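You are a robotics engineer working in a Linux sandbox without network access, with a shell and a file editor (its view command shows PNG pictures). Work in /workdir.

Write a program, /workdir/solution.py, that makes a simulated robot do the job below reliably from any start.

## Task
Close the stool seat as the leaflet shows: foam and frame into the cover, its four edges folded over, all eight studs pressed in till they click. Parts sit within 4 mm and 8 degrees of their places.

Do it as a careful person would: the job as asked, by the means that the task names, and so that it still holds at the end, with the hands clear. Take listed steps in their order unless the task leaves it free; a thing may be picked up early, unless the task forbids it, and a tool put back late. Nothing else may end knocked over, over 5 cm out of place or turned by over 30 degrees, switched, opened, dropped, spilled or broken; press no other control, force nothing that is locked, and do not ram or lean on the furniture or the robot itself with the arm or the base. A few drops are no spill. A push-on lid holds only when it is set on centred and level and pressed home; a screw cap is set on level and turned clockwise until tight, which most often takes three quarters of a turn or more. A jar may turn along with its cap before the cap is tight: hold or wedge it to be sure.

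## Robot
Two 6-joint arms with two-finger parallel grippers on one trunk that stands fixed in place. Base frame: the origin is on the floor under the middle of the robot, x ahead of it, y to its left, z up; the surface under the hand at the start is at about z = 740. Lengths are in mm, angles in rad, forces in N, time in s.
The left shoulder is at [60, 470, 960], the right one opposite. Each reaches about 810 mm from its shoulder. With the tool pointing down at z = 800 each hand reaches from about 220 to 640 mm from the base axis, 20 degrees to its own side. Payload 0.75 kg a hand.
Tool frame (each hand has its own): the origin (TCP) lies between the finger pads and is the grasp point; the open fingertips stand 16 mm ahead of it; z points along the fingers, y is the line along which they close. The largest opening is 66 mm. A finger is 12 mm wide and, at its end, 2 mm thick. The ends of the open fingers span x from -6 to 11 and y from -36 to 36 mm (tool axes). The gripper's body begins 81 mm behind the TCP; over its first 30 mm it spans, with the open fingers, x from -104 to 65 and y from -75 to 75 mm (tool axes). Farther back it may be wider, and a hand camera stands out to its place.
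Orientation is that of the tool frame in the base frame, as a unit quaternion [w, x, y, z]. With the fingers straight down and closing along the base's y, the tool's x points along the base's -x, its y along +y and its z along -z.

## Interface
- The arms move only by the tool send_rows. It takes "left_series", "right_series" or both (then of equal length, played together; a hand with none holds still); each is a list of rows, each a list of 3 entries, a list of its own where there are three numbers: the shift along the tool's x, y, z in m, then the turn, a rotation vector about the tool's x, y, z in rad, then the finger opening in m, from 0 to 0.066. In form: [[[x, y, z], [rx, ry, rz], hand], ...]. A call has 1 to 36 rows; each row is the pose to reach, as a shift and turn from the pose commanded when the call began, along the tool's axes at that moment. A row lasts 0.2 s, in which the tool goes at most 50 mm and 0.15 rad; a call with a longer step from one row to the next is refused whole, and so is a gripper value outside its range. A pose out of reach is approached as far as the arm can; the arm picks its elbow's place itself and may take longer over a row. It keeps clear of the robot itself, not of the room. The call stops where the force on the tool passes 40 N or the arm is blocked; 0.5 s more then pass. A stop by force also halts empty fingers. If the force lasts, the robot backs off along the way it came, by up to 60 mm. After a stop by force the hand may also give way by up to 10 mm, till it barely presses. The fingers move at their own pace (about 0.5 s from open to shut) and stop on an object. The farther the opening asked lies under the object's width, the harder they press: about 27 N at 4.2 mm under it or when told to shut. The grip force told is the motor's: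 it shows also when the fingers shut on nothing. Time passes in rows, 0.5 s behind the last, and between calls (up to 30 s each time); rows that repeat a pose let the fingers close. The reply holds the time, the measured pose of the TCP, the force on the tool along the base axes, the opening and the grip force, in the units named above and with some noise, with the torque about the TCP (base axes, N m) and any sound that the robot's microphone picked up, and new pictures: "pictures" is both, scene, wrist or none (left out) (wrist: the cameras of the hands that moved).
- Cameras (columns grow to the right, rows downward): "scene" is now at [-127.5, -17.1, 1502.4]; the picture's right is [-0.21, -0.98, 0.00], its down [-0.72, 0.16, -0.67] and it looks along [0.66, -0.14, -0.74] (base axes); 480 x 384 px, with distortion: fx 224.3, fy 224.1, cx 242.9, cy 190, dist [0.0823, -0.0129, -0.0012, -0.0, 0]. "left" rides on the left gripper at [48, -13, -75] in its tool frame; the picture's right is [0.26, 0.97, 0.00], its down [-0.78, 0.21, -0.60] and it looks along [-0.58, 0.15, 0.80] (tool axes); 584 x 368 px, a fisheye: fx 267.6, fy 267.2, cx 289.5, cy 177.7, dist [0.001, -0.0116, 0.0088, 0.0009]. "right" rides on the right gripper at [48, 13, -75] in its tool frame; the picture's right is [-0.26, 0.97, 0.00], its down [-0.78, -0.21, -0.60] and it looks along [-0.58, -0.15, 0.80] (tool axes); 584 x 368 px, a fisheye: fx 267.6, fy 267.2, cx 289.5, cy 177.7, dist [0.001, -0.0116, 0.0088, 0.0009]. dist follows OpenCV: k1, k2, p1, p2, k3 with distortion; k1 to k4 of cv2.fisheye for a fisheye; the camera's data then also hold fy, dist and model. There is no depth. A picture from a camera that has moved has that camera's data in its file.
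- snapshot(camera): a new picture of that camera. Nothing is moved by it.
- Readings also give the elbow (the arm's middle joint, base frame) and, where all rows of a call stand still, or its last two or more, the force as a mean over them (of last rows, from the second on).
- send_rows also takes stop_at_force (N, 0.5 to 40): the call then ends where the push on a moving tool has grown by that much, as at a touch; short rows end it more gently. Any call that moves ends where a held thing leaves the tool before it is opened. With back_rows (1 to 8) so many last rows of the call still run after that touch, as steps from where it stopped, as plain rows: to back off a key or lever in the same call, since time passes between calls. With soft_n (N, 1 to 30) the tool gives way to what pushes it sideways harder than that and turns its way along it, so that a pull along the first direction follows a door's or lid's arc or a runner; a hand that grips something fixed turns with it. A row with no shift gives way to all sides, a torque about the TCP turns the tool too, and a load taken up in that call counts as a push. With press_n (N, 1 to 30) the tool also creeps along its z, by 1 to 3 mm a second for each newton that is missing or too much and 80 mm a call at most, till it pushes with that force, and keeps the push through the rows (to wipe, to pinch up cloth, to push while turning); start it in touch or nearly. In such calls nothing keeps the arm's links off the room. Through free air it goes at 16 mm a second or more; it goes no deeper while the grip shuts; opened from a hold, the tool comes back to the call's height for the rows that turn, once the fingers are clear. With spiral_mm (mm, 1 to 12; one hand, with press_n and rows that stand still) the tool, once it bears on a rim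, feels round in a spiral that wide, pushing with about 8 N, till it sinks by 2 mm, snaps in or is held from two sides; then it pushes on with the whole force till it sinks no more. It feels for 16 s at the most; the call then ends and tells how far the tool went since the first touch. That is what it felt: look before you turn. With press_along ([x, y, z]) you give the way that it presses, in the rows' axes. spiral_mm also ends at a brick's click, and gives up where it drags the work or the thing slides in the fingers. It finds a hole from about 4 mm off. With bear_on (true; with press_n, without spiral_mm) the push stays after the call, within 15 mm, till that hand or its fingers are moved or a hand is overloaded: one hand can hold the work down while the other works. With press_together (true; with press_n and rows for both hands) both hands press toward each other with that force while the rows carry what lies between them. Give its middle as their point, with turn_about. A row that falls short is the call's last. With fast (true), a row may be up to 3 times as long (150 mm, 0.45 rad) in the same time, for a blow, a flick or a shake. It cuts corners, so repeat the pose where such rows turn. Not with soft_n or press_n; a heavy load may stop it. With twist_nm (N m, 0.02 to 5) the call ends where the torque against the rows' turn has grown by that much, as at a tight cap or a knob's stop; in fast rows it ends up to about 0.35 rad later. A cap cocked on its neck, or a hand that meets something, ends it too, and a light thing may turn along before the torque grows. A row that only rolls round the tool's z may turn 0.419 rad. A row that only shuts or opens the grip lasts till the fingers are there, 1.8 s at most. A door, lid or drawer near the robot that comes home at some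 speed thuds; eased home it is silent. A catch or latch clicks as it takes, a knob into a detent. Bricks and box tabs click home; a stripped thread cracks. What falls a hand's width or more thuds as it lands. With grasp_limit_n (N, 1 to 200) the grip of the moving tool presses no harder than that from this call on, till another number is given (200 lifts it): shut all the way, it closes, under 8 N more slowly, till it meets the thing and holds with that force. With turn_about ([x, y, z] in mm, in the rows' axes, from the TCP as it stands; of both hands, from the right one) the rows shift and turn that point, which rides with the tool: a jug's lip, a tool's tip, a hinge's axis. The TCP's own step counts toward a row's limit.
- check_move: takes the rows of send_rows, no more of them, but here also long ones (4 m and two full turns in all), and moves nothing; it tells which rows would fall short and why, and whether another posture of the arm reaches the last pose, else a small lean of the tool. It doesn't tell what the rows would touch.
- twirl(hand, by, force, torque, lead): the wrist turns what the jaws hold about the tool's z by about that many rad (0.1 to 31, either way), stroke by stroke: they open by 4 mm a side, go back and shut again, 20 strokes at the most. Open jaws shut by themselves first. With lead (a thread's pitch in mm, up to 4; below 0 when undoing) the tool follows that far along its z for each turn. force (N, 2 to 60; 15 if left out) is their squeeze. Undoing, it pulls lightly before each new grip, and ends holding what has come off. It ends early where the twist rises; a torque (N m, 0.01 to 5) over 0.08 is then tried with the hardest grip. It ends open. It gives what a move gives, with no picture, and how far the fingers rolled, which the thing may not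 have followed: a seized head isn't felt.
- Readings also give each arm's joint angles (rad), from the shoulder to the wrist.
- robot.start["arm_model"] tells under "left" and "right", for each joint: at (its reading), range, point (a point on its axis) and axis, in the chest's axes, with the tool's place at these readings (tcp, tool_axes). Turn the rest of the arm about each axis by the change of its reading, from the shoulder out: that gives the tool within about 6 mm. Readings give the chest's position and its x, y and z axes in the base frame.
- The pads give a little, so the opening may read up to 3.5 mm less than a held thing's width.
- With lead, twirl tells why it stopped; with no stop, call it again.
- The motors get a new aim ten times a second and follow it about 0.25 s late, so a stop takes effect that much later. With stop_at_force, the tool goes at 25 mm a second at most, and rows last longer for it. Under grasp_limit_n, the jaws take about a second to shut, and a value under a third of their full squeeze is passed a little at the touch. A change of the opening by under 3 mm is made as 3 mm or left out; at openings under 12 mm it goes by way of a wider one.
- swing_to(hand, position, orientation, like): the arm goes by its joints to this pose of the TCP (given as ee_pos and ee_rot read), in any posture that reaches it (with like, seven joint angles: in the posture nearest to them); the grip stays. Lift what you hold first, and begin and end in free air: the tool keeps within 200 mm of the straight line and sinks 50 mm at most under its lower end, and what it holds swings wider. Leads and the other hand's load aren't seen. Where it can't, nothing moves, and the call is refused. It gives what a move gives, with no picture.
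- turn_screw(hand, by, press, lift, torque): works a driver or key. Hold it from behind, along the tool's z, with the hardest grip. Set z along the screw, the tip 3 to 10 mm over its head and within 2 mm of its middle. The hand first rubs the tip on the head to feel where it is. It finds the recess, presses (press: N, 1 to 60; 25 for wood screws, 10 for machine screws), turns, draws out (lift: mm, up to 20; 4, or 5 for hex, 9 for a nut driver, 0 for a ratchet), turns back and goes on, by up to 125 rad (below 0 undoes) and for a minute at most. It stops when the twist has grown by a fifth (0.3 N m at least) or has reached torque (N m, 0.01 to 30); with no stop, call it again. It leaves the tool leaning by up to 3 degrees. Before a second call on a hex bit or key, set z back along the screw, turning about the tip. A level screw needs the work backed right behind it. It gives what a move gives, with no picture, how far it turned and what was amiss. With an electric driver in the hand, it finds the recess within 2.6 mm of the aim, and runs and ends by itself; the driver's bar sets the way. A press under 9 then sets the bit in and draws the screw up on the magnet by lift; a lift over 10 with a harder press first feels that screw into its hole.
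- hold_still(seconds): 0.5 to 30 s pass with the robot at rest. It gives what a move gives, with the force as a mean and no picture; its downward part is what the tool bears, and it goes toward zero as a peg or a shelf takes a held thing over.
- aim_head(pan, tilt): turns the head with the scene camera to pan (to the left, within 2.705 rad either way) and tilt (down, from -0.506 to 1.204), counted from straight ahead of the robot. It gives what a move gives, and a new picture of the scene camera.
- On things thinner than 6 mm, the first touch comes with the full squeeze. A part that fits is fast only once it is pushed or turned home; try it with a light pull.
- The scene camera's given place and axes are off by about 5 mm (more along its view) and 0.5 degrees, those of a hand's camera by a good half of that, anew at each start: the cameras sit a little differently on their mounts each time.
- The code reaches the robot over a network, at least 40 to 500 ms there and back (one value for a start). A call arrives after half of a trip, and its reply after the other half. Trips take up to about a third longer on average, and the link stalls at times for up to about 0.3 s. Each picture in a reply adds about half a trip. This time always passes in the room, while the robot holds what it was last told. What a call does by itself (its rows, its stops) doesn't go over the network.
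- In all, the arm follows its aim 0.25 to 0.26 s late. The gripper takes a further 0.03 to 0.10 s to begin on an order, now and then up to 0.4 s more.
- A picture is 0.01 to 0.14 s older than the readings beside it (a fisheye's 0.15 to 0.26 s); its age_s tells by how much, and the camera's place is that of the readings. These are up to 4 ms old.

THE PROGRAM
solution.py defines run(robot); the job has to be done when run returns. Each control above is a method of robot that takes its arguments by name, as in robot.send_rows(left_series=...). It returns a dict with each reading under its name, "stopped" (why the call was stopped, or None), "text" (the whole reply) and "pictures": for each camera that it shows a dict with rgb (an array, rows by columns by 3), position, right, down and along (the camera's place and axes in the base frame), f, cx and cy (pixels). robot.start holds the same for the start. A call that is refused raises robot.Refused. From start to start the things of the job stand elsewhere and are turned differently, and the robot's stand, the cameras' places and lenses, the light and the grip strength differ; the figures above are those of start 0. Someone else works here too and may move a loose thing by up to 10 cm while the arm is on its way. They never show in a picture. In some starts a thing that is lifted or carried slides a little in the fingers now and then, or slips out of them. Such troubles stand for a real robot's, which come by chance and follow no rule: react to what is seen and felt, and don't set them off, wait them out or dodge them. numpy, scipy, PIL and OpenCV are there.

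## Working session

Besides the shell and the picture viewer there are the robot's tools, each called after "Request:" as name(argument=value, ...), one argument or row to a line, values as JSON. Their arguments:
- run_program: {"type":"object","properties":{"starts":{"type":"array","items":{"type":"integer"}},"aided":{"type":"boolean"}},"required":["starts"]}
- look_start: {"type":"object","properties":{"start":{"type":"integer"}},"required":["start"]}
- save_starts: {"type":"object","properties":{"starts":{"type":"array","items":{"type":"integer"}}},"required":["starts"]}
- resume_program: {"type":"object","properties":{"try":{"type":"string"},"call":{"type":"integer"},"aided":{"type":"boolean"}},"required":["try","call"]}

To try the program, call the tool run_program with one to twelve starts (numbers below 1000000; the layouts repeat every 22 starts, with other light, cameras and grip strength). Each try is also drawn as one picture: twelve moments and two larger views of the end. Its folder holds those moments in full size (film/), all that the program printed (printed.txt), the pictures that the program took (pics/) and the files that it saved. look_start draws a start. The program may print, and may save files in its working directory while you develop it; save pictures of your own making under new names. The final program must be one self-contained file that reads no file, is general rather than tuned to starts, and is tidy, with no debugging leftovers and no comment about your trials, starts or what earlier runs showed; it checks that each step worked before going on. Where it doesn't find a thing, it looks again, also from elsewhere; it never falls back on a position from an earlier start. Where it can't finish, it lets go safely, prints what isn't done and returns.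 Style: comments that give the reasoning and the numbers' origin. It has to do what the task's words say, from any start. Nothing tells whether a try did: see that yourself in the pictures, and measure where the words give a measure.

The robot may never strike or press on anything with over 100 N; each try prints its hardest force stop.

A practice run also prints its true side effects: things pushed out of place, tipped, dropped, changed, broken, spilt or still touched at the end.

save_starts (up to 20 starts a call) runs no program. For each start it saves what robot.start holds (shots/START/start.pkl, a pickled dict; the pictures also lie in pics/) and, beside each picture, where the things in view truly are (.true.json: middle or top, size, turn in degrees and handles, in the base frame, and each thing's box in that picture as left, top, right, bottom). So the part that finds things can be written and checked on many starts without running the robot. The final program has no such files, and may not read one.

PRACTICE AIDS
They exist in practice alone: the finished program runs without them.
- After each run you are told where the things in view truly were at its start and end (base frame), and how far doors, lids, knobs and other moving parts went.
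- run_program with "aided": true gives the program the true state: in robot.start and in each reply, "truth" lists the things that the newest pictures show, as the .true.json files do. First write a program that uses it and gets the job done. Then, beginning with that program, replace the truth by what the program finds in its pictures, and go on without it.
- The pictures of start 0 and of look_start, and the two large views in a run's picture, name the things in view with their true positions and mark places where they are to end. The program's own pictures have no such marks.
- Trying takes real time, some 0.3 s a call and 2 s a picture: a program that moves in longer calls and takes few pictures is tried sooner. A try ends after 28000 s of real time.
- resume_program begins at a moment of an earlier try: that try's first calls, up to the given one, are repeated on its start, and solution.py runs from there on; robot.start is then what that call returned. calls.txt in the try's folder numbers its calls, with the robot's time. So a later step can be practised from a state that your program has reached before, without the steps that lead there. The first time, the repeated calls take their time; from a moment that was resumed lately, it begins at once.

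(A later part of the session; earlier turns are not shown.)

```bash
cd /workdir; ls; ls src dev; wc -l src/*.py dev/*.py; cat src/00* 2>/dev/null; cat src/10_geometry.py src/20_edges.py
```

```text
dev
pics
runs
shots
solution.py
src
start0
view
dev:
__pycache__
cal.pkl
core.py
exp.py
fit.py
helpers.py
jl.py
lib.py
maps.pkl
pl.py
runner.py
sheet.py
summ.py
t1.py
t10.py
t11.py
t12.py
t13.py
t14.py
t15.py
t16.py
t17.py
t18.py
t19.py
t2.py
t20.py
t21.py
t22.py
t23.py
t24.py
t25.py
t26.py
t27.py
t28.py
t29.py
t3.py
t30.py
t31.py
t32.py
t33.py
t34.py
t4.py
t5.py
t6.py
t7.py
t8.py
t9.py

src:
10_geometry.py
20_edges.py
25_shapes.py
27_studs.py
30_map.py
40_room.py
50_arm.py
60_cell.py
70_parts.py
   225 src/10_geometry.py
   155 src/20_edges.py
    70 src/25_shapes.py
    93 src/27_studs.py
   119 src/30_map.py
    90 src/40_room.py
   175 src/50_arm.py
   414 src/60_cell.py
   310 src/70_parts.py
    78 dev/core.py
    25 dev/exp.py
    46 dev/fit.py
    73 dev/helpers.py
     9 dev/jl.py
    24 dev/lib.py
    17 dev/pl.py
    33 dev/runner.py
    13 dev/sheet.py
    12 dev/summ.py
    13 dev/t1.py
    11 dev/t10.py
    28 dev/t11.py
    28 dev/t12.py
    38 dev/t13.py
     7 dev/t14.py
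    49 dev/t15.py
    13 dev/t16.py
    10 dev/t17.py
    10 dev/t18.py
    17 dev/t19.py
    17 dev/t2.py
    29 dev/t20.py
    14 dev/t21.py
    29 dev/t22.py
    19 dev/t23.py
    16 dev/t24.py
    38 dev/t25.py
    35 dev/t26.py
    11 dev/t27.py
    14 dev/t28.py
    12 dev/t29.py
    21 dev/t3.py
    32 dev/t30.py
    15 dev/t31.py
    28 dev/t32.py
    16 dev/t33.py
    13 dev/t34.py
    18 dev/t4.py
    22 dev/t5.py
    11 dev/t6.py
     8 dev/t7.py
     9 dev/t8.py
    35 dev/t9.py
  2667 total
import itertools

import cv2
import numpy as np
from scipy.ndimage import gaussian_filter1d
from scipy.optimize import nnls
from scipy.spatial.distance import cdist
from scipy.spatial.transform import Rotation

DEG = np.pi / 180
TABLE = 740.0
UP = np.array([0.0, 0.0, 1.0])


class Trouble(Exception):
    """A step did not work; the message says what is wrong."""


# ---------------------------------------------------------------- geometry

def rot_y(a):
    c, s = np.cos(a), np.sin(a)
    return np.array([[c, 0, s], [0, 1, 0], [-s, 0, c]])


def rot_z(a):
    c, s = np.cos(a), np.sin(a)
    return np.array([[c, -s, 0], [s, c, 0], [0, 0, 1]])


def rot(vector):
    return cv2.Rodrigues(np.asarray(vector, float))[0]


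def rot_vector(R):
    return Rotation.from_matrix(R).as_rotvec()


def unit(v):
    return v / (np.linalg.norm(v, axis=-1, keepdims=True) + 1e-12)


def wrap(a, period=2 * np.pi):
    return (a + period / 2) % period - period / 2


def heading(a):
    return np.array([np.cos(a), np.sin(a), 0.0])


def bearing(v):
    return np.arctan2(v[1], v[0])


def grid(*axes):
    return np.stack(np.meshgrid(*axes, indexing="ij"), -1).reshape(-1, len(axes))


def tool_axes(azimuth, lean=0.0):
    """Tool closing level and across the azimuth, its tips leant that way.

    With a positive lean the hand camera is on the low side of the hand."""
    return rot_z(azimuth) @ rot_y(np.pi - lean)


class Pose:
    """Axes R and origin p. pose(points) and pose * other carry into the outer frame."""

    def __init__(self, R=np.eye(3), p=(0, 0, 0)):
        self.R, self.p = R, np.array(p, float)

    def __call__(self, points):
        return np.asarray(points, float) @ self.R.T + self.p

    def __mul__(self, other):
        return Pose(self.R @ other.R, self(other.p))

    def __invert__(self):
        return Pose(self.R.T, -self.p @ self.R)

    def __add__(self, shift):
        return Pose(self.R, self.p + shift)

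    def back(self, distance):
        return self + -distance * self.R[:, 2]

    def toward(self, other, share):
        turn = rot(rot_vector(other.R @ self.R.T) * share)
        return Pose(turn @ self.R, self.p + (other.p - self.p) * share)

    def apart(self, other, lever):
        """The distance to another pose; a turn counts as the shift at a lever's end."""
        return np.linalg.norm(np.r_[other.p - self.p, lever * rot_vector(other.R @ self.R.T)])

    @property
    def yaw(self):
        return bearing(self.R[:, 0])

    @property
    def tilt(self):
        return np.arccos(np.clip(self.R[2, 2], -1, 1))


def level(x, y, yaw, z=TABLE):
    return Pose(rot_z(yaw), (x, y, z))


def pinned(R, point, place):
    """The pose with axes R that has a point of its own at a place."""
    return Pose(R, place - R @ point)


# The arm, as robot.start["arm_model"] and the readings give it: base yaw,
# shoulder, elbow and a roll-pitch-roll wrist. The left arm's yaw and rolls
# count the other way round.
SIDE = {"right": 1, "left": -1}
UPPER_ARM, UPPER_BEND = np.hypot(300, 59.55), np.arctan2(59.55, 300)
FOREARM, HAND = 300.0, 199.7


def shoulder(hand):
    return np.array([60.0, -470.0 * SIDE[hand], 960.0])


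def links(hand, q):
    """Elbow, wrist, TCP, tool axes and the six joint axes."""
    s = SIDE[hand]
    base = rot_z(s * q[0])
    elbow = shoulder(hand) + base @ rot_y(q[1] + UPPER_BEND)[:, 2] * UPPER_ARM
    forearm = base @ rot_y(q[1] + q[2])
    wrist = elbow + forearm[:, 2] * FOREARM
    rolled = forearm @ rot_z(s * q[3])
    R = rolled @ rot_y(q[4]) @ rot_z(s * q[5])
    axes = np.array([s * UP, base[:, 1], base[:, 1], s * forearm[:, 2],
                     rolled[:, 1], s * R[:, 2]])
    return elbow, wrist, wrist + R[:, 2] * HAND, R, axes


def forward(hand, q):
    p, R = links(hand, q)[2:4]
    return Pose(R, p)


def jacobian(hand, q):
    """Shift of the TCP (mm) and turn (rad) for each joint, 6 x 6."""
    elbow, wrist, p, _, axes = links(hand, q)
    pivots = np.array([shoulder(hand)] * 2 + [elbow] + [wrist] * 3)
    return np.vstack([np.cross(axes, p - pivots).T, axes.T])


def inverse(hand, tool):
    """Joint angles with the elbow up and the wrist bent down, or None."""
    s = SIDE[hand]
    w = tool.p - tool.R[:, 2] * HAND - shoulder(hand)
    d = np.linalg.norm(w)
    if not 100 < d < UPPER_ARM + FOREARM - 0.5:
        return None
    yaw, slope = np.arctan2(w[1], w[0]), np.arccos(w[2] / d)
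    upper = slope - np.arccos((UPPER_ARM**2 + d * d - FOREARM**2) / (2 * UPPER_ARM * d))
    fore = slope + np.arccos((FOREARM**2 + d * d - UPPER_ARM**2) / (2 * FOREARM * d))
    M = (rot_z(yaw) @ rot_y(fore)).T @ tool.R
    return np.array([s * yaw, upper - UPPER_BEND, fore - upper + UPPER_BEND,
                     s * np.arctan2(M[1, 2], M[0, 2]), np.arccos(np.clip(M[2, 2], -1, 1)),
                     s * np.arctan2(M[2, 1], -M[2, 0])])


def read_joints(reply, hand):
    """The joint readings (0.09 degree steps), refined by the finer TCP reading."""
    q = np.delete(np.array(reply[hand + "_joint angles"], float), 2)
    J = jacobian(hand, q)[:3]
    miss = np.array(reply[hand + "_ee_pos"]) - forward(hand, q).p
    return q + J.T @ np.linalg.solve(J @ J.T + 1e4 * np.eye(3), miss)


def sample(image, uv, how=cv2.INTER_LINEAR):
    """The grey image at pixel positions uv (..., 2); 0 outside it."""
    count = uv.size // 2
    rows = np.zeros((count // 256 + 1, 256, 2), np.float32)     # remap takes no long lists
    rows.reshape(-1, 2)[:count] = uv.reshape(-1, 2)
    return cv2.remap(image, rows, None, how).ravel()[:count].reshape(uv.shape[:-1])


class Picture:
    """A picture with its lens and its camera's pose."""

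    def __init__(self, name, data):
        self.name = name
        self.rgb = np.asarray(data["rgb"], np.float32)
        # The grey studs are dark in this; shadows keep their colour and stay lighter.
        self.vivid = self.rgb.max(2) + np.ptp(self.rgb, axis=2)
        self.fisheye = data["model"] == "fisheye"
        self.f = np.array([data["f"], data["fy"]])
        self.c = np.array([data["cx"], data["cy"]])
        self.k = np.array(data["dist"], float)
        u, _, v = np.linalg.svd(np.array([data["right"], data["down"], data["along"]]).T)
        self.camera = self.told = Pose(u @ v, data["position"])
        self.q = self.gap = None                            # of the hand that took it
        self.free = np.ones(self.rgb.shape[:2], np.uint8)   # 0 where the robot hides the room

    def pixels(self, X):
        """Pixels of points given in the camera's axes."""
        k = self.k
        if self.fisheye:
            r = np.hypot(X[..., 0], X[..., 1]) + 1e-9
            t = np.minimum(np.arctan2(r, X[..., 2]), 1.5)
            scale = t * np.polyval([k[3], k[2], k[1], k[0], 1], t * t) / r
            return X[..., :2] * scale[..., None] * self.f + self.c
        xy = X[..., :2] / np.maximum(X[..., 2:], 1.0)
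        x, y = xy[..., 0], xy[..., 1]
        r2 = np.minimum(x * x + y * y, 4.0)
        m = 1 + r2 * (k[0] + r2 * (k[1] + r2 * k[4]))
        return np.stack([x * m + 2 * k[2] * x * y + k[3] * (r2 + 2 * x * x),
                         y * m + k[2] * (r2 + 2 * y * y) + 2 * k[3] * x * y], -1) * self.f + self.c

    def project(self, X):
        return self.pixels((~self.camera)(X))

    def scale(self, X):
        """Pixels for a millimetre at these points."""
        return self.f[0] / np.linalg.norm(X - self.camera.p, axis=-1)

    def shows(self, X):
        return sample(self.free, self.project(X), cv2.INTER_NEAREST) > 0


# ---------------------------------------------------------------- fitting outlines to pictures

class Outline:
    """Points on the edges of a thing: place, tangent, the way to the darker side, the
    normal of the face that has to be seen for the edge to count, and a part's number."""

    def __init__(self, points, tangents, darker, normals, part=-1):
        self.points, self.tangents, self.darker, self.normals = self.vectors = [
            np.broadcast_to(np.asarray(a, float), np.shape(points))
            for a in (points, tangents, darker, normals)]
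        self.part = np.broadcast_to(part, len(points))

    def moved(self, pose):
        return Outline(pose(self.points), *(a @ pose.R.T for a in self.vectors[1:]), self.part)

    def only(self, keep):
        return Outline(*(a[keep] for a in self.vectors), self.part[keep])


def joined(outlines, part=None):
    outlines = list(outlines)
    return Outline(*(np.vstack(a) for a in zip(*(o.vectors for o in outlines))),
                   np.concatenate([o.part for o in outlines]) if part is None else part)


def quarter(k):
    return Pose(rot_z(k * np.pi / 2))


def line(a, b, darker, normal=UP, step=6.0, inset=3.0):
    a, b = np.array(a, float), np.array(b, float)
    length = np.linalg.norm(b - a)
    s = np.linspace(inset, length - inset, max(2, int(length / step)))
    return Outline(a + s[:, None] * unit(b - a), unit(b - a), darker, normal)


def rectangle(half, z, darker, inset, normal=UP):
    """darker is +1 for outside and -1 for inside; the normal is that of the side at +x."""
    return joined(line([half[k % 2], -half[1 - k % 2], z], [half[k % 2], half[1 - k % 2], z],
                       [darker, 0, 0], normal, inset=inset).moved(quarter(k)) for k in range(4))


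def hole(centre, radius, count, normal=UP):
    out = np.array([heading(a) for a in np.arange(count) * 2 * np.pi / count])
    return Outline(out * radius + centre, np.cross(UP, out), -out, normal)


def find_edges(pic, grey, outline, reach, free):
    """Looks across each point of an outline (camera axes) for the step to darker.

    Gives which points are in view, which have a step, its pixel and the way across."""
    X = outline.points
    uv = pic.pixels(X)
    along = unit(pic.pixels(X + 0.5 * outline.tangents) - uv)
    across = np.stack([-along[:, 1], along[:, 0]], 1)
    across *= np.sign(((pic.pixels(X + 0.5 * outline.darker) - uv) * across).sum(1))[:, None]
    s = np.arange(-reach - 2, reach + 2.01, 0.5)
    grid = uv[:, None] + s[:, None] * across[:, None]
    profile = sum(sample(grey, grid + k * along[:, None]) for k in (-1, 0, 1)) / 3
    open_view = sample(free, grid, cv2.INTER_NEAREST) > 0
    fall = -2 * gaussian_filter1d(profile, 1.6, axis=1, order=1) * open_view
    fall[:, :3] = fall[:, -3:] = 0
    n = np.arange(len(X))
    i = (fall * np.exp(-0.5 * (s / reach) ** 2)).argmax(1)
    for _ in range(3):                      # from the weighted peak to the true one
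        i = np.clip(i, 1, len(s) - 2)
        i = i + (fall[n, i + 1] > fall[n, i]) - 1 * (fall[n, i - 1] > fall[n, i])
    i = np.clip(i, 1, len(s) - 2)
    a, b, c = fall[n, i - 1], fall[n, i], fall[n, i + 1]
    offset = s[i] + 0.25 * (a - c) / np.minimum(a - 2 * b + c, -1e-6)
    seen = open_view[:, len(s) // 2] & ((unit(X) * outline.normals).sum(1) < -0.12)
    # The grain gives slopes of 1 to 2 grey levels a pixel; real edges give over 10.
    found = seen & (b > 5) & (a > 0) & (c > 0) & (np.abs(offset) <= reach)
    return seen, found, uv + across * offset[:, None], across


class Fit:
    """Fits the pose of an outline to a picture's edges, within shrinking reaches (px).

    It may be off the expected pose by so many mm along and degrees about its own axes.
    The part numbered `loose` may also shift and turn in its plane, by `play` mm.
    One more number takes up the glare, by which bright faces look up to 0.5 px too large."""

    def __init__(self, pic, grey, outline, expected, reaches, mm, degrees,
                 free=None, start=None, loose=None, play=1.0):
        free = pic.free if free is None else free
        origin = ~pic.camera * expected
        spread = np.r_[np.broadcast_to(mm, 3), np.broadcast_to(degrees, 3) * DEG, 0.3]
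        spread = spread if loose is None else np.r_[spread, play, play, play / 130]
        moves = (outline.part == loose)[:, None]

        def pose(x):
            return origin * Pose(rot(x[3:6]), x[:3])

        def points(x):
            if loose is None:
                return pose(x)(outline.points)
            return pose(x)(np.where(moves, level(*x[7:], 0)(outline.points), outline.points))

        def misses(x):
            return (((pic.pixels(points(x)) - uv) * across).sum(1) + x[6])[found]

        x = np.zeros(len(spread)) if start is None else start
        for reach in reaches:
            now = Outline(points(x), *outline.moved(pose(x)).vectors[1:])
            seen, found, uv, across = find_edges(pic, grey, now, reach, free)
            scatter = max(0.25, reach / 6)
            for _ in range(3):
                r = misses(x)
                J = np.array([misses(x + 1e-3 * e) - r for e in np.diag(spread)]).T / 1e-3
                w = 1 / (scatter**2 + r * r)                # Cauchy weights
                x = x - spread * np.linalg.solve(J.T * w @ J + np.eye(len(x)), J.T @ (w * r) + x / spread)
        self.x, self.surprise = x, ((x / spread) ** 2).sum()
        self.relative, self.pose = pose(x), pic.camera * pose(x)
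        self.points, self.part, self.uv, self.across = points(x), outline.part, uv, across
        self.seen, self.good = seen, found.copy()
        self.good[found] = np.abs(misses(x)) < 0.8
        self.count = int(self.good.sum())
        self.share = self.count / max(seen.sum(), 1)


def search(pic, grey, outline, around, span, turns, cell, best):
    """The likeliest poses of an outline within span (x, y) of a pose, in that pose's plane.

    The picture is laid out as top views, one for each height in the outline, and
    the fall in brightness across the outline is summed for every place and turn."""
    pad = int(np.abs(outline.points[:, :2]).max() * 1.42 / cell) + 2
    nx, ny = (2 * int(s / cell) + 1 for s in span)
    xs, ys = (cell * (np.arange(n + 2 * pad) - pad - n // 2) for n in (nx, ny))
    grey = cv2.GaussianBlur(grey, (0, 0), 1.5 if pic.fisheye else 0.5)
    levels = np.round(outline.points[:, 2] / 5) * 5
    falls = {}
    for z in np.unique(levels):
        uv = pic.project(around(grid(xs, ys, [z]))).reshape(len(xs), len(ys), 2)
        free = cv2.erode(sample(pic.free, uv, cv2.INTER_NEAREST), np.ones((3, 3), np.uint8))
        fall = -np.array(np.gradient(sample(grey, uv)))
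        fall *= free / (np.hypot(*fall) + 12)       # all clear edges count alike
        falls[z] = [cv2.GaussianBlur(f, (0, 0), 0.9) for f in fall]
    scores = np.zeros((len(turns), nx, ny), np.float32)
    for score, turn in zip(scores, turns):
        turned = outline.moved(Pose(rot_z(turn)))
        cells = np.round(turned.points[:, :2] / cell).astype(int) + pad
        ways = unit(turned.darker[:, :2]).astype(np.float32)
        for (i, j), way, z in zip(cells[::2], ways[::2], levels[::2]):
            for k in (0, 1):
                score += way[k] * falls[z][k][i:i + nx, j:j + ny]
    poses = []
    for _ in range(best):
        k, i, j = np.unravel_index(scores.argmax(), scores.shape)
        poses.append(around * level(xs[i + pad], ys[j + pad], turns[k], 0))
        scores[np.abs(wrap(turns - turns[k], np.pi)) < 7 * DEG,
               max(i - 3, 0):i + 4, max(j - 3, 0):j + 4] = -1e9
    return poses
```

```bash
cd /workdir; cat src/25_shapes.py src/27_studs.py src/30_map.py src/40_room.py
```

```text
# ---------------------------------------------------------------- the parts
# All sizes are measured in the hand cameras' pictures. A part's own x runs along
# its longer side, and its origin lies under its middle.

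RIM = 49.0                      # height of the cover's wall, where the edges hinge
HINGE = (141.0, 126.0)          # of the short (0, 2) and the long edges (1, 3)
OPEN = 134 * DEG                # an edge as it lies at first
SEATS = {"foam": 4.0, "frame": 44.0}    # the heights at which they lie in the cover
FRAME_TOP, SEAT_TOP = 64.0, 68.0        # the frame's upper face, and a folded edge's
WINDOW = (81.0, 71.0)           # half the frame's opening; the webbing is at its bottom
SIZES = {"foam": (135, 120, 40), "frame": (136, 121, 20), "block": (90, 20, 24)}
HOLES = np.array([(x * a, y * b, 0.0) for x, y in ((70, 102), (117, 58)) for b in (1, -1) for a in (1, -1)])
OUT = np.array([1.0, 0.0, 0.0])
INSIDE = 4                      # the frame's part number; the edges have 0 to 3

FOAM = joined([rectangle(SIZES["foam"], 40, 1, 14), hole([37, 0, 40], 23, 24), hole([-37, 0, 40], 23, 24)])
FRAME_MIDDLE = joined([rectangle(WINDOW, 20, -1, 8)] + [hole(c + 20 * UP, 3.4, 8) for c in HOLES], INSIDE)
FRAME = joined([rectangle(SIZES["frame"], 20, 1, 10), FRAME_MIDDLE])
# A block's skyline: the top edges of the sides that face away, the bottom ones of the others.
BLOCK = joined([rectangle(SIZES["block"], 24, 1, 3, -OUT), rectangle(SIZES["block"], 0, 1, 3, OUT)])
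# The leaflet is an A3 board that leans back by 30 degrees; its origin is under its front edge.
LEAFLET = joined([line([2, -210, 4], [2, 210, 4], -OUT, step=12),
                  line([150, -210, 261], [150, 210, 261], OUT, step=12),
                  line([2, 210, 4], [150, 210, 261], [0, 1, 0], step=14),
                  line([2, -210, 4], [150, -210, 261], [0, -1, 0], step=14)])
OUTLINES = {"foam": FOAM, "frame": FRAME, "block": BLOCK, "leaflet": LEAFLET}
# Weights of red, green and blue: wood is red against the table, but less blue than the cover.
COLOURS = {"cover": (0.33, 0, 0.67), "block": (1.2, 0, -0.8)}


def edge_outline(k, folded):
    """Cover edge k: it rises 14 mm from the hinge, then runs 41.5 mm inward."""
    half, spacing = ((84.7, 58), (99.8, 70))[k % 2]
    if folded:      # its upper face with the eyelets' dark rings, and its fold against the table
        z = SEAT_TOP - RIM
        parts = [line([-39, -half, z], [-39, half, z], -OUT, step=8),
                 line([-1, -half - 22, z - 0.7], [-1, half + 22, z - 0.7], OUT, -OUT, step=10)]
        parts += [hole([-24, s * spacing, z + 0.2], 7.25, 16) for s in (1, -1)]
    else:           # its lower face with the mitres and the eyelets' holes
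        parts = [line([-41.5, -half, 13.9], [-41.5, half, 13.9], -OUT, -UP)]
        for s in (1, -1):
            parts += [line([-41.5, s * half, 13.9], [-15.5, s * (half + 26), 13.9], [-1, s, 0], -UP, 4),
                      hole([-26.4, s * spacing, 13.9], 4.9, 10, -UP)]
    return joined(parts, k).moved(quarter(k) * Pose(rot_y(0 if folded else OPEN), [HINGE[k % 2], 0, RIM]))


def finger_outline(gap):
    """The three edges by which the hand camera sees each fingertip, in tool axes."""
    parts = []
    for s in (1, -1):
        far, near, outer = ([x, s * (gap / 2 + y), 16] for x, y in ((-1.7, 0), (7.8, 0), (7.8, 2.3)))
        parts += [line(far, np.add(far, [-10.7, s * 2.9, -30]), [0, s, 0], -UP, 2.6, 4.5),
                  line(far, near, [0, s, -0.2], -UP, 1.5, 1.5),
                  line(outer, np.add(outer, [5.2, s * 10.5, -25]), [-1, 0, -0.5], -UP, 2.2, 4)]
    return joined(parts)


def finger_hulls(gap):
    """Corners of each finger's blade and of its root, in tool axes."""
    blade = [(x, y, 16) for x in (-1.7, 7.8) for y in (0, 2.3)]
    heel = [(x, y, -44) for x in (-23.2, 20.3) for y in (5.9, 27.4)]
    root = [(x, y, z) for x in (-24, 26) for y in (6, 44) for z in (-42, -74)]
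    return [(np.array(hull, float) + [0, gap / 2, 0]) * [1, s, 1]
            for hull in (blade + heel, root) for s in (1, -1)]


TIP = np.array([3.0, 0.0, 16.0])        # midway between the fingertips' ends, in tool axes
PINCH = np.array([3.0, 0.0, 12.0])      # where they take a stud's head


# ---------------------------------------------------------------- seeing studs
# A stud's origin is the middle of its head, and its pin points along its -z.

def turned_shape(profile):
    return np.array([r * heading(a) + z * UP for r, z in profile for a in np.arange(36) * 10 * DEG])


STUD_HEAD = turned_shape([(8.5, 7), (10, 4.4), (10, -5.2)])
STUD_PIN = turned_shape([(3.1, -5.2), (2.9, -18.7), (1.6, -21)])
STUD_BALLS = np.array([(0, 0, 0.5, 10.5), (0, 0, -12, 3.5), (0, 0, -18, 3.5)])
PIN_TIP = np.array([0.0, 0.0, -21.0])
SUNK = SEAT_TOP + 6.0           # the origin's height in the cover, with the head on the eyelet
# How a stud can rest (tilt, its origin's height): on its pin, on pin and rim, on its side, on its head.
RESTS = ((0, 21.0), (62, 11.3), (90, 10.0), (180, 7.0))
RING = np.array([heading(a)[:2] for a in np.arange(12) * 30 * DEG])


def silhouette(pic, stud):
    """The outline of a stud, in its own axes, as the picture's camera sees it."""
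    shapes = STUD_HEAD, STUD_PIN
    pixels = [pic.project(stud(shape)).astype(np.float32) for shape in shapes]
    rings = [cv2.convexHull(uv, returnPoints=False)[:, 0] for uv in pixels]
    parts = []
    for k, (shape, uv, ring) in enumerate(zip(shapes, pixels, rings)):
        closed = np.r_[ring, ring[0]]
        along = np.r_[0, np.cumsum(np.linalg.norm(np.diff(uv[closed], axis=0), axis=1))]
        s = np.linspace(0, along[-1], (40, 24)[k], endpoint=False)
        points, ahead, behind = (np.array([np.interp(s + d, along, c, period=along[-1])
                                           for c in shape[closed].T]).T for d in (0, 0.7, -0.7))
        part = Outline(points, unit(ahead - behind), unit(shape.mean(0) - points),
                       unit((~stud)(pic.camera.p)), k)
        other = pixels[1 - k][rings[1 - k]]         # where head and pin overlap there is no edge
        parts.append(part.only(np.array([cv2.pointPolygonTest(other, (float(u), float(v)), True) < -1.5
                                         for u, v in pic.project(stud(points))])))
    return joined(parts)


def fit_stud(pic, stud, mm, degrees, reach=4.0):
    """Fits a stud whose outline is within reach (mm) of the expected one.

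    A stud in full view scores about 45; shadows and corners stay under 20."""
    px = pic.scale(stud.p)
    around = np.median(sample(pic.vivid, pic.project(stud.p) + 15 * px * RING))
    grey = pic.vivid * np.clip(150 / (around + 1), 1, 4)        # dim places count alike
    fit = None
    for reaches in (np.maximum(np.array([1, 0.7, 0.4, 0]) * reach * px, 2), (2, 2)):
        outline = silhouette(pic, fit.pose if fit else stud)    # it changes with the pose
        fit = Fit(pic, grey, outline, stud, reaches, mm, degrees, start=fit.x if fit else None)
    fit.score = fit.count - 0.5 * (fit.seen.sum() - fit.count) - fit.surprise
    return fit


def dark_spots(pic, points):
    """Those points at which the picture has a dark disc of a head's size, best first.

    Each comes with the share of its rim that steps up to a brighter surround."""
    uv, rim = pic.project(points)[:, None], 10 * pic.scale(points)[:, None, None] * RING
    light = np.log(cv2.GaussianBlur(pic.vivid, (0, 0), 0.7) + 3)
    inside = sample(light, uv + 0.75 * rim)
    step = sample(light, uv + 1.35 * rim) - np.maximum(inside, np.sort(inside, 1)[:, -3:-2])
    shares = (np.tanh(step / 0.3) * sample(pic.free, uv + 1.35 * rim, cv2.INTER_NEAREST)).mean(1)
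    points, shares = points[shares > 0.4], shares[shares > 0.4]
    while len(shares):
        best = shares.argmax()
        yield points[best], shares[best]
        others = np.linalg.norm(points - points[best], axis=1) > 13
        points, shares = points[others], shares[others]


def along_ray(pic, stud, spot):
    """The stud, moved at its height to where the camera sees the spot."""
    ray = spot - pic.camera.p
    return Pose(stud.R, pic.camera.p + ray * (stud.p[2] - pic.camera.p[2]) / ray[2])


def make_out_stud(pic, spot, floor):
    """The best fit of a stud to a dark spot, among the ways in which it can rest."""
    def pin_shade(stud):
        uv, px = pic.project(stud(np.outer([0, -13, -16, -19], UP))), pic.scale(stud.p)
        aside = 6 * px * unit(uv[-1] - uv[0])[::-1] * [-1, 1]
        left, middle, right = (sample(pic.vivid, uv + k * aside) for k in (-1, 0, 1))
        return (np.minimum(left, right) - middle)[np.linalg.norm(uv - uv[0], axis=1) > 11.5 * px].sum()

    fits = []
    for tilt, height in RESTS:
        # Where no pin shows, the first turn wins: the pin points away behind the head.
        turns = bearing(pic.camera.p - spot) + np.arange(24 if 0 < tilt < 180 else 1) * 15 * DEG
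        stud = max((along_ray(pic, Pose(rot_z(turn) @ rot_y(tilt * DEG), (floor + height) * UP), spot)
                    for turn in turns), key=pin_shade)
        fits.append(fit_stud(pic, stud, 4, [12 if len(turns) > 1 else 3, 3, 0.01]))
    return max(fits, key=lambda fit: fit.score)


# ---------------------------------------------------------------- self-calibration

# The readings are off by a steady angle in each joint (most in the wrist), by a
# little sag under the hand's weight, and by the camera's seat on the hand. These
# are the sizes to expect: 6 offsets, 4 sags (rad per m of lever), 3 + 3 for the seat.
ARM_SPREAD = np.r_[np.array([2, 1, 1, 3, 2, 3]) * DEG, np.array([0.5, 0.5, 4, 2]) * DEG,
                   [4.0] * 3, [0.4 * DEG] * 3]
SCENE_SPREAD = np.r_[[6.0] * 3, [0.5 * DEG] * 3]
THING_SPREAD = np.array([40.0, 40.0, 0.3])
SLACK = np.r_[[0.4] * 3, [0.1 * DEG] * 3]       # what this model leaves unexplained


def joint_error(hand, q, values):
    error = values[:6].copy()
    error[1:5] -= values[6:10] * jacobian(hand, q)[2, 1:5] / 1000
    return error


class Sighting:
    """Where a camera saw a thing on the table, or its own fingers (key None), and how surely."""

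    def __init__(self, pic, fit, key):
        self.name, self.told, self.q = pic.name, pic.told, pic.q
        self.keys = (pic.name,) if key is None else (pic.name, key)
        self.relative, self.at, self.trust = fit.relative, None, 1.0
        X, across = fit.points[fit.good], fit.across[fit.good]
        uv = pic.pixels(X)
        slope = np.array([((pic.pixels(X + 0.01 * e) - uv) * across).sum(1) / 0.01
                          for e in np.eye(3)]).T
        J = np.c_[slope, np.cross(X, slope), np.ones(len(X))]
        miss = ((uv - fit.uv[fit.good]) * across).sum(1)
        # Neighbouring edge points err together, so each counts as 0.5 px only.
        doubt = np.linalg.inv(J.T @ J / 0.25 + np.diag(np.r_[[50.0] * 3, [0.3] * 3, 0.3] ** -2))
        self.best = -(doubt @ J.T @ miss / 0.25)[:6]
        self.weight = np.linalg.inv(np.linalg.cholesky(doubt[:6, :6] + np.diag(SLACK**2)))

    def misses(self, chart, values):
        if len(self.keys) == 1:
            expected = ~chart.seat(self.name, values)
        else:
            expected = ~chart.camera(self.name, self.told, self.q, values[:-3]) * level(*values[-3:])
        miss = expected * ~self.relative
        return self.weight @ (np.r_[miss.p, rot_vector(miss.R)] - self.best)


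class Map:
    """Estimates the arms' errors, the cameras' seats and the things' poses together.

    Each sighting ties a camera to a thing; all are solved by least squares."""

    def __init__(self, start):
        self.values, self.priors, self.seats, self.sightings = {}, {}, {}, []
        self.add("scene", np.zeros(6), SCENE_SPREAD)
        for hand in SIDE:
            self.add(hand, np.zeros(16), ARM_SPREAD)
            camera = Picture(hand, start["pictures"][hand]).told
            self.seats[hand] = ~forward(hand, read_joints(start, hand)) * camera

    def add(self, key, values, spread):
        self.values[key] = np.array(values, float)
        self.priors[key] = np.array(values, float), np.array(spread, float)

    def true_joints(self, hand, q):
        return q + joint_error(hand, q, self.values[hand])

    def read_joints(self, hand, q):
        return q - joint_error(hand, q - self.values[hand][:6], self.values[hand])

    def seat(self, hand, values=None):
        """The camera's pose in tool axes."""
        values = self.values[hand] if values is None else values
        return Pose(rot(values[13:16]) @ self.seats[hand].R, self.seats[hand].p + values[10:13])

    def camera(self, name, told, q, values):
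        if name == "scene":
            return Pose(rot(values[3:]) @ told.R, told.p + values[:3])
        return forward(name, q + joint_error(name, q, values)) * self.seat(name, values)

    def correct(self, pic):
        pic.camera = self.camera(pic.name, pic.told, pic.q, self.values[pic.name])
        return pic

    def note(self, pic, fit, key=None):
        if key is not None and key not in self.values:
            self.add(key, [*fit.pose.p[:2], fit.pose.yaw], THING_SPREAD)
        self.sightings.append(Sighting(pic, fit, key))
        self.solve()
        self.correct(pic)

    def forget_since(self, count):
        del self.sightings[count:]
        self.solve()

    def solve(self):
        keys = list(self.values)
        ends = np.cumsum([len(self.values[k]) for k in keys])
        where = {k: np.arange(e - len(self.values[k]), e) for k, e in zip(keys, ends)}
        prior, spread = (np.concatenate([self.priors[k][i] for k in keys]) for i in (0, 1))
        x = np.concatenate([self.values[k] for k in keys])
        for _ in range(6):
            H, g = np.diag(spread ** -2.0), (x - prior) / spread**2
            for s in self.sightings:
                i = np.concatenate([where[k] for k in s.keys])
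                if s.at is None or np.abs((x[i] - s.at) / spread[i]).max() > 0.15:
                    s.at, s.r = x[i], s.misses(self, x[i])
                    steps = spread[i] * 1e-4
                    s.J = np.array([s.misses(self, x[i] + e) - s.r
                                    for e in np.diag(steps)]).T / steps
                    r = s.r
                else:                                   # a sighting far off counts less
                    r = s.r + s.J @ (x[i] - s.at)
                    s.trust = 1 / (1 + r @ r / 40)
                H[np.ix_(i, i)] += s.trust * s.J.T @ s.J
                g[i] += s.trust * s.J.T @ r
            x = x - np.linalg.solve(H, g)
        for k in keys:
            self.values[k] = x[where[k]]


# ---------------------------------------------------------------- keeping clear

JOINT_LOW = np.array([-3.05, -1.815, 0.035, -3.05, 0.0, -3.05])
JOINT_HIGH = np.array([3.05, 1.222, 3.107, 3.05, 2.2, 3.05])
# Kept in hand at the joints' ends: the readings' error, a straight elbow, a straight wrist.
JOINT_SPARE_LOW = np.array([0.1, 0.1, 0.42, 0.1, 0.3, 0.1])
JOINT_SPARE_HIGH = np.array([0.1, 0.06, 0.2, 0.1, 0.08, 0.1])
JOINT_REACH = np.array([600, 600, 450, 200, 200, 100])      # mm that the hand moves for a rad


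def within_range(q):
    return (q is not None and (q > JOINT_LOW + JOINT_SPARE_LOW).all()
            and (q < JOINT_HIGH - JOINT_SPARE_HIGH).all())


def awkward(q):
    """Near a straight elbow or wrist, small moves of the hand need large ones of the joints."""
    return 4 * max(1.1 - q[2], 0) ** 2 + 8 * max(0.8 - q[4], 0) ** 2 + 0.1 * (q[3] ** 2 + q[5] ** 2)


def hand_balls(hand, gap):
    """The gripper as balls (x, y, z, radius) in tool axes; the first 20 are the fingers."""
    finger = np.array([(0, 1.2, 14.5, 1.6), (6.2, 1.2, 14.5, 1.6), (-2, 3.5, 7, 3), (7, 3.5, 7, 3),
                       (-5, 6.5, -4, 5), (7.5, 6.5, -4, 5), (-8, 10.5, -20, 7.5), (8, 10.5, -20, 7.5),
                       (-12, 16, -40, 12), (10, 16, -40, 12)]) + [0, gap / 2, 0, 0]
    roots = np.array([(x, gap / 2 + 22, -62, 18) for x in (-8, 8)])
    rail = [(x, y, -94, 18) for x in (-14, 14) for y in (-60, -30, 0, 30, 60)]
    body = [(51, 13 * SIDE[hand], -85, 19), (-80, 0, -112, 31), (-45, 0, -112, 31),
            (0, 0, -130, 37), (0, 0, -165, 37), (0, 0, -HAND, 42)]
    mirror = [1, -1, 1, 1]
    return np.vstack([finger, finger * mirror, roots, roots * mirror, rail, body])


def moved_balls(balls, pose):
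    return np.c_[pose(balls[:, :3]), balls[:, 3]]


def arm_balls(hand, q, tool_balls):
    elbow, wrist, p, R, _ = links(hand, q)
    forearm = wrist + np.outer(np.linspace(0.17, 1, 6), elbow - wrist)
    return np.vstack([moved_balls(tool_balls, Pose(R, p)), np.c_[forearm, np.full(6, 45)]])


def slab_balls(size):
    """Balls that fill a part of a half length, half width and height."""
    x, y, r = size[0], size[1], size[2] / 2
    return grid(np.linspace(r - x, x - r, 9), np.linspace(r - y, y - r, 8), [r], [r])


def box(pose, low, high):
    """A box (middle, half sizes, axes) between two corners in the axes of a pose."""
    low, high = np.array(low, float), np.array(high, float)
    return pose((low + high) / 2), (high - low) / 2, pose.R


class Obstacles:
    def __init__(self, boxes, balls):
        self.middles, self.halves, self.axes = (np.array(part) for part in zip(*boxes))
        self.balls = np.vstack([np.zeros((1, 4))] + balls)

    def local(self, points):
        return (points[None] - self.middles[:, None]) @ self.axes

    def gaps(self, balls):
        """From each of these balls to the nearest obstacle; negative where they overlap."""
        beyond = np.abs(self.local(balls[:, :3])) - self.halves[:, None]
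        to_boxes = np.linalg.norm(np.maximum(beyond, 0), axis=2) + np.minimum(beyond.max(2), 0)
        to_balls = cdist(balls[:, :3], self.balls[:, :3]) - self.balls[:, 3]
        return np.minimum(to_boxes.min(0), to_balls.min(1)) - balls[:, 3]

    def hide(self, eye, points):
        """Which of the points an eye cannot see."""
        start = self.local(eye[None])
        way = self.local(points) - start + 1e-9
        low, high = ((s * self.halves[:, None] - start) / way for s in (-1, 1))
        enter, leave = np.minimum(low, high).max(2), np.maximum(low, high).min(2)
        hidden = (np.maximum(enter, 0) < np.minimum(leave, 1)).any(0)
        ways, to_balls = points - eye, self.balls[:, :3] - eye
        along = np.clip(ways @ to_balls.T / (ways**2).sum(1)[:, None], 0, 1)
        apart = np.linalg.norm(along[..., None] * ways[:, None] - to_balls, axis=2)
        return hidden | (apart < self.balls[:, 3]).any(1)


FLOOR = level(0, 0, 0)
TABLE_TOP = box(FLOOR, (-500, -1500, -300), (1500, 1500, 0))
# The robot's own base plate, the post of its head and the feet of its arms.
TRUNK = [box(FLOOR, (-400, -640, 0), (181, 640, 97)), box(FLOOR, (-260, -70, 0), (-60, 70, 560))]
TRUNK += [box(level(60, -470 * s, 0), (-110, -85, 0), (75, 85, 270)) for s in (1, -1)]
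```

```bash
cd /workdir; cat src/50_arm.py
```

```text
# ---------------------------------------------------------------- moving an arm

# N m per rad, from the force read against how far a command lay beyond the table.
STIFFNESS = np.array([220.0, 220.0, 220.0, 60.0, 60.0, 60.0])


def friction_lag(hand, q, way):
    """By how much each joint rests off its command after moving that way (+1, -1).

    Measured in free air. The shoulder's friction grows with the lever of the hand's weight."""
    _, wrist, _, R, _ = links(hand, q)
    lever = np.hypot(*(wrist + 90 * R[:, 2] - shoulder(hand))[:2]) / 1000
    falling = np.array([0.17, 0.2 + 4.7 * lever, 0.65, 0.2, 0.4, 0.2])
    rising = np.array([-0.17, 0.25, -0.05, -0.2, -0.1, -0.2])
    return (rising + falling + way * (rising - falling)) / 2 * DEG


class Arm:
    """Moves one arm in true coordinates, making up for its errors and its friction."""

    def __init__(self, robot, hand, chart):
        self.robot, self.hand, self.map = robot, hand, chart
        self.gap = 66.0
        self.holds, self.held = None, None      # the name of its load, and that's pose in tool axes
        self.snaps = 0                          # how many have been heard
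        self.take(robot.start)
        self.aim = self.read.copy()             # the joints as last commanded
        self.way = np.zeros(6)                  # how each joint last moved
        self.sag = np.zeros(6)                  # lag beyond the friction's, as under a load

    def take(self, reply):
        self.reply = reply
        self.read = read_joints(reply, self.hand)
        self.width = reply[self.hand + "_finger_gap"]
        self.force = np.array(reply[self.hand + "_force"], float)
        self.snaps += "snap" in str(reply.get("heard"))

    @property
    def q(self):
        return self.map.true_joints(self.hand, self.read)

    @property
    def pose(self):
        return forward(self.hand, self.q)

    def balls(self, loaded=True):
        """The hand and its load, in tool axes."""
        balls = hand_balls(self.hand, max(self.gap, self.width))
        if self.holds and loaded:
            load = STUD_BALLS if self.holds == "stud" else slab_balls(SIZES[self.holds])
            balls = np.vstack([balls, moved_balls(load, self.held)])
        return balls

    def joints(self, tool):
        q = inverse(self.hand, tool)
        if q is None:
            raise Trouble("a place is out of the %s arm's reach" % self.hand)
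        return q

    def send(self, aims, **options):
        """Plays commanded joint angles as rows."""
        steps = []
        for a, b in zip([self.aim] + aims, aims):       # a row may go 50 mm and 0.15 rad
            size = forward(self.hand, a).apart(forward(self.hand, b), 333) / 45
            steps += list(np.linspace(a, b, int(size) + 2)[1:])
        for first in range(0, len(steps), 36):
            part, origin = steps[first:first + 36], ~forward(self.hand, self.aim)
            rows = [[(step.p / 1000).tolist(), rot_vector(step.R).tolist(), self.gap / 1000]
                    for step in (origin * forward(self.hand, a) for a in part)]
            self.take(self.robot.send_rows(**{self.hand + "_series": rows}, **options))
            self.aim = self.read.copy() if self.reply["stopped"] else part[-1].copy()
            if self.holds and self.width < 8:           # all that is carried is over 14 mm wide
                lost, self.holds = self.holds, None
                raise Trouble("the %s has slipped out of the fingers" % lost)
            if self.reply["stopped"]:
                raise Trouble("the %s arm was stopped: %s" % (self.hand, self.reply["stopped"]))

    def resync(self):
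        """Rows count from the last command, which is known for sure only after a swing."""
        tool = forward(self.hand, self.aim)
        x, y, z, w = Rotation.from_matrix(tool.R).as_quat()
        self.take(self.robot.swing_to(hand=self.hand, position=tool.p.tolist(), orientation=[w, x, y, z],
                                      like=np.insert(self.aim, 2, 0).tolist()))
        self.sag[:] = 0

    def grip(self, gap):
        """Sets the fingers, letting go of any load, and tells where they stop."""
        self.holds = None
        if gap != self.gap:
            self.gap = float(gap)
            self.send([self.aim] * 3)
        return self.width

    def follow(self, path, pace=28.0, free=True):
        """Leads the joints along a path of true angles, at `pace` mm a row.

        A joint stays put while its command lies within its friction band, so each
        command stands at that end of the band towards which the joint is to move.
        What lag is left in free air is made up for in the next move."""
        goals = np.array([self.read] + [self.map.read_joints(self.hand, q) for q in path])
        moves = np.array([jacobian(self.hand, (a + b) / 2) @ (b - a) for a, b in zip(goals, goals[1:])])
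        lengths = np.maximum(np.linalg.norm(moves[:, :3], axis=1), 330 * np.linalg.norm(moves[:, 3:], axis=1))
        along = np.r_[0, np.cumsum(lengths + 1e-6)]
        count = int(along[-1] / pace) + 1
        speeds = np.r_[0.35, 0.7, np.ones(count - 1), 0.7, 0.35] if along[-1] > 12 else np.ones(count)
        before, aim, aims = self.read, self.aim, []
        for s in np.cumsum(speeds) / speeds.sum() * along[-1]:
            goal = np.array([np.interp(s, along, g) for g in goals.T])
            moving = np.abs(goal - before) > 0.03 * DEG
            self.way = np.where(moving, np.sign(goal - before), self.way)
            before = np.where(moving, goal, before)
            aim = np.where(moving, goal - friction_lag(self.hand, goal, self.way) - self.sag, aim)
            aims.append(aim)
        moved = np.abs(aim - self.aim) > 1e-9
        self.send(aims)
        if free:
            lag = self.read - self.aim - friction_lag(self.hand, self.read, self.way)
            self.sag += moved * (0.3 if along[-1] > 100 else 0.7) * (lag - self.sag)

    def go(self, *tools, pace=15.0, free=True):
        """Moves the tool in straight lines from pose to pose."""
        path = []
        for a, b in zip((self.pose,) + tools, tools):
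            path += [self.joints(a.toward(b, s)) for s in np.linspace(0, 1, int(a.apart(b, 170) / 10) + 2)[1:]]
        self.follow(path, pace, free)

    def settle(self, tool, within=1.0, point=TIP, lever=80.0):
        """Corrects in free air until a point of the tool is that near its place.

        A turn counts as the shift at the lever's end. Joints are moved on the way
        they last went, where that will do, since turning one back is less exact."""
        for _ in range(5):
            now = self.pose
            miss = np.r_[tool(point) - now(point), lever * rot_vector(tool.R @ now.R.T)]
            if np.linalg.norm(miss * [1, 1, 0.6, 0.6, 0.6, 0.6]) < within:
                break
            J = jacobian(self.hand, self.q)
            J = np.vstack([J[:3] + np.cross(J[3:].T, now.R @ point).T, lever * J[3:]]) * DEG
            way = np.where(self.way == 0, 1, self.way)
            costs = np.diag(np.r_[np.full(6, 0.4), 1.5, 4, 2.5, 1.2, 1.2, 0.8])
            on_back = nnls(np.vstack([np.c_[J * way, -J * way], costs]), np.r_[miss, np.zeros(12)])[0]
            self.follow([self.q + way * (on_back[:6] - on_back[6:]) * DEG], 6)

    def reach(self, tool, pace=12.0, **options):
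        self.go(tool, pace=pace)
        self.settle(tool, **options)

    def nudge(self, shift):
        """Shifts the command itself, which in contact changes the push."""
        self.send(list(np.linspace(self.aim, self.joints(forward(self.hand, self.aim) + shift), 3)[1:]))

    def push(self, force):
        """Adds a force (N) at the fingertips, by winding each joint up as far as that takes."""
        J = jacobian(self.hand, self.q)
        step = (J[:3].T + np.cross(J[3:].T, self.pose.R @ TIP)) @ force / 1000 / STIFFNESS
        self.send([self.aim + step / 2, self.aim + step])

    def look(self, margin=4):
        """A picture from the hand at rest, with the fingers masked."""
        self.send([self.aim] * 2, pictures="wrist")
        pic = Picture(self.hand, self.reply["pictures"][self.hand])
        pic.q, pic.gap = self.read, self.width
        return self.mask(self.map.correct(pic), margin)

    def mask(self, pic, margin):
        pic.free = np.zeros_like(pic.free)
        cv2.circle(pic.free, tuple(int(c) for c in pic.c), 272, 1, -1)      # the fisheye's disc
        for hull in finger_hulls(pic.gap):
            edges = np.concatenate([np.linspace(a, b, 5) for a, b in itertools.combinations(hull, 2)])
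            uv = pic.pixels((~self.map.seat(self.hand))(edges))
            cv2.fillConvexPoly(pic.free, cv2.convexHull(np.round(uv).astype(np.int32)), 0)
        pic.free = cv2.erode(pic.free, cv2.getStructuringElement(cv2.MORPH_ELLIPSE, (2 * margin + 1,) * 2))
        return pic
```

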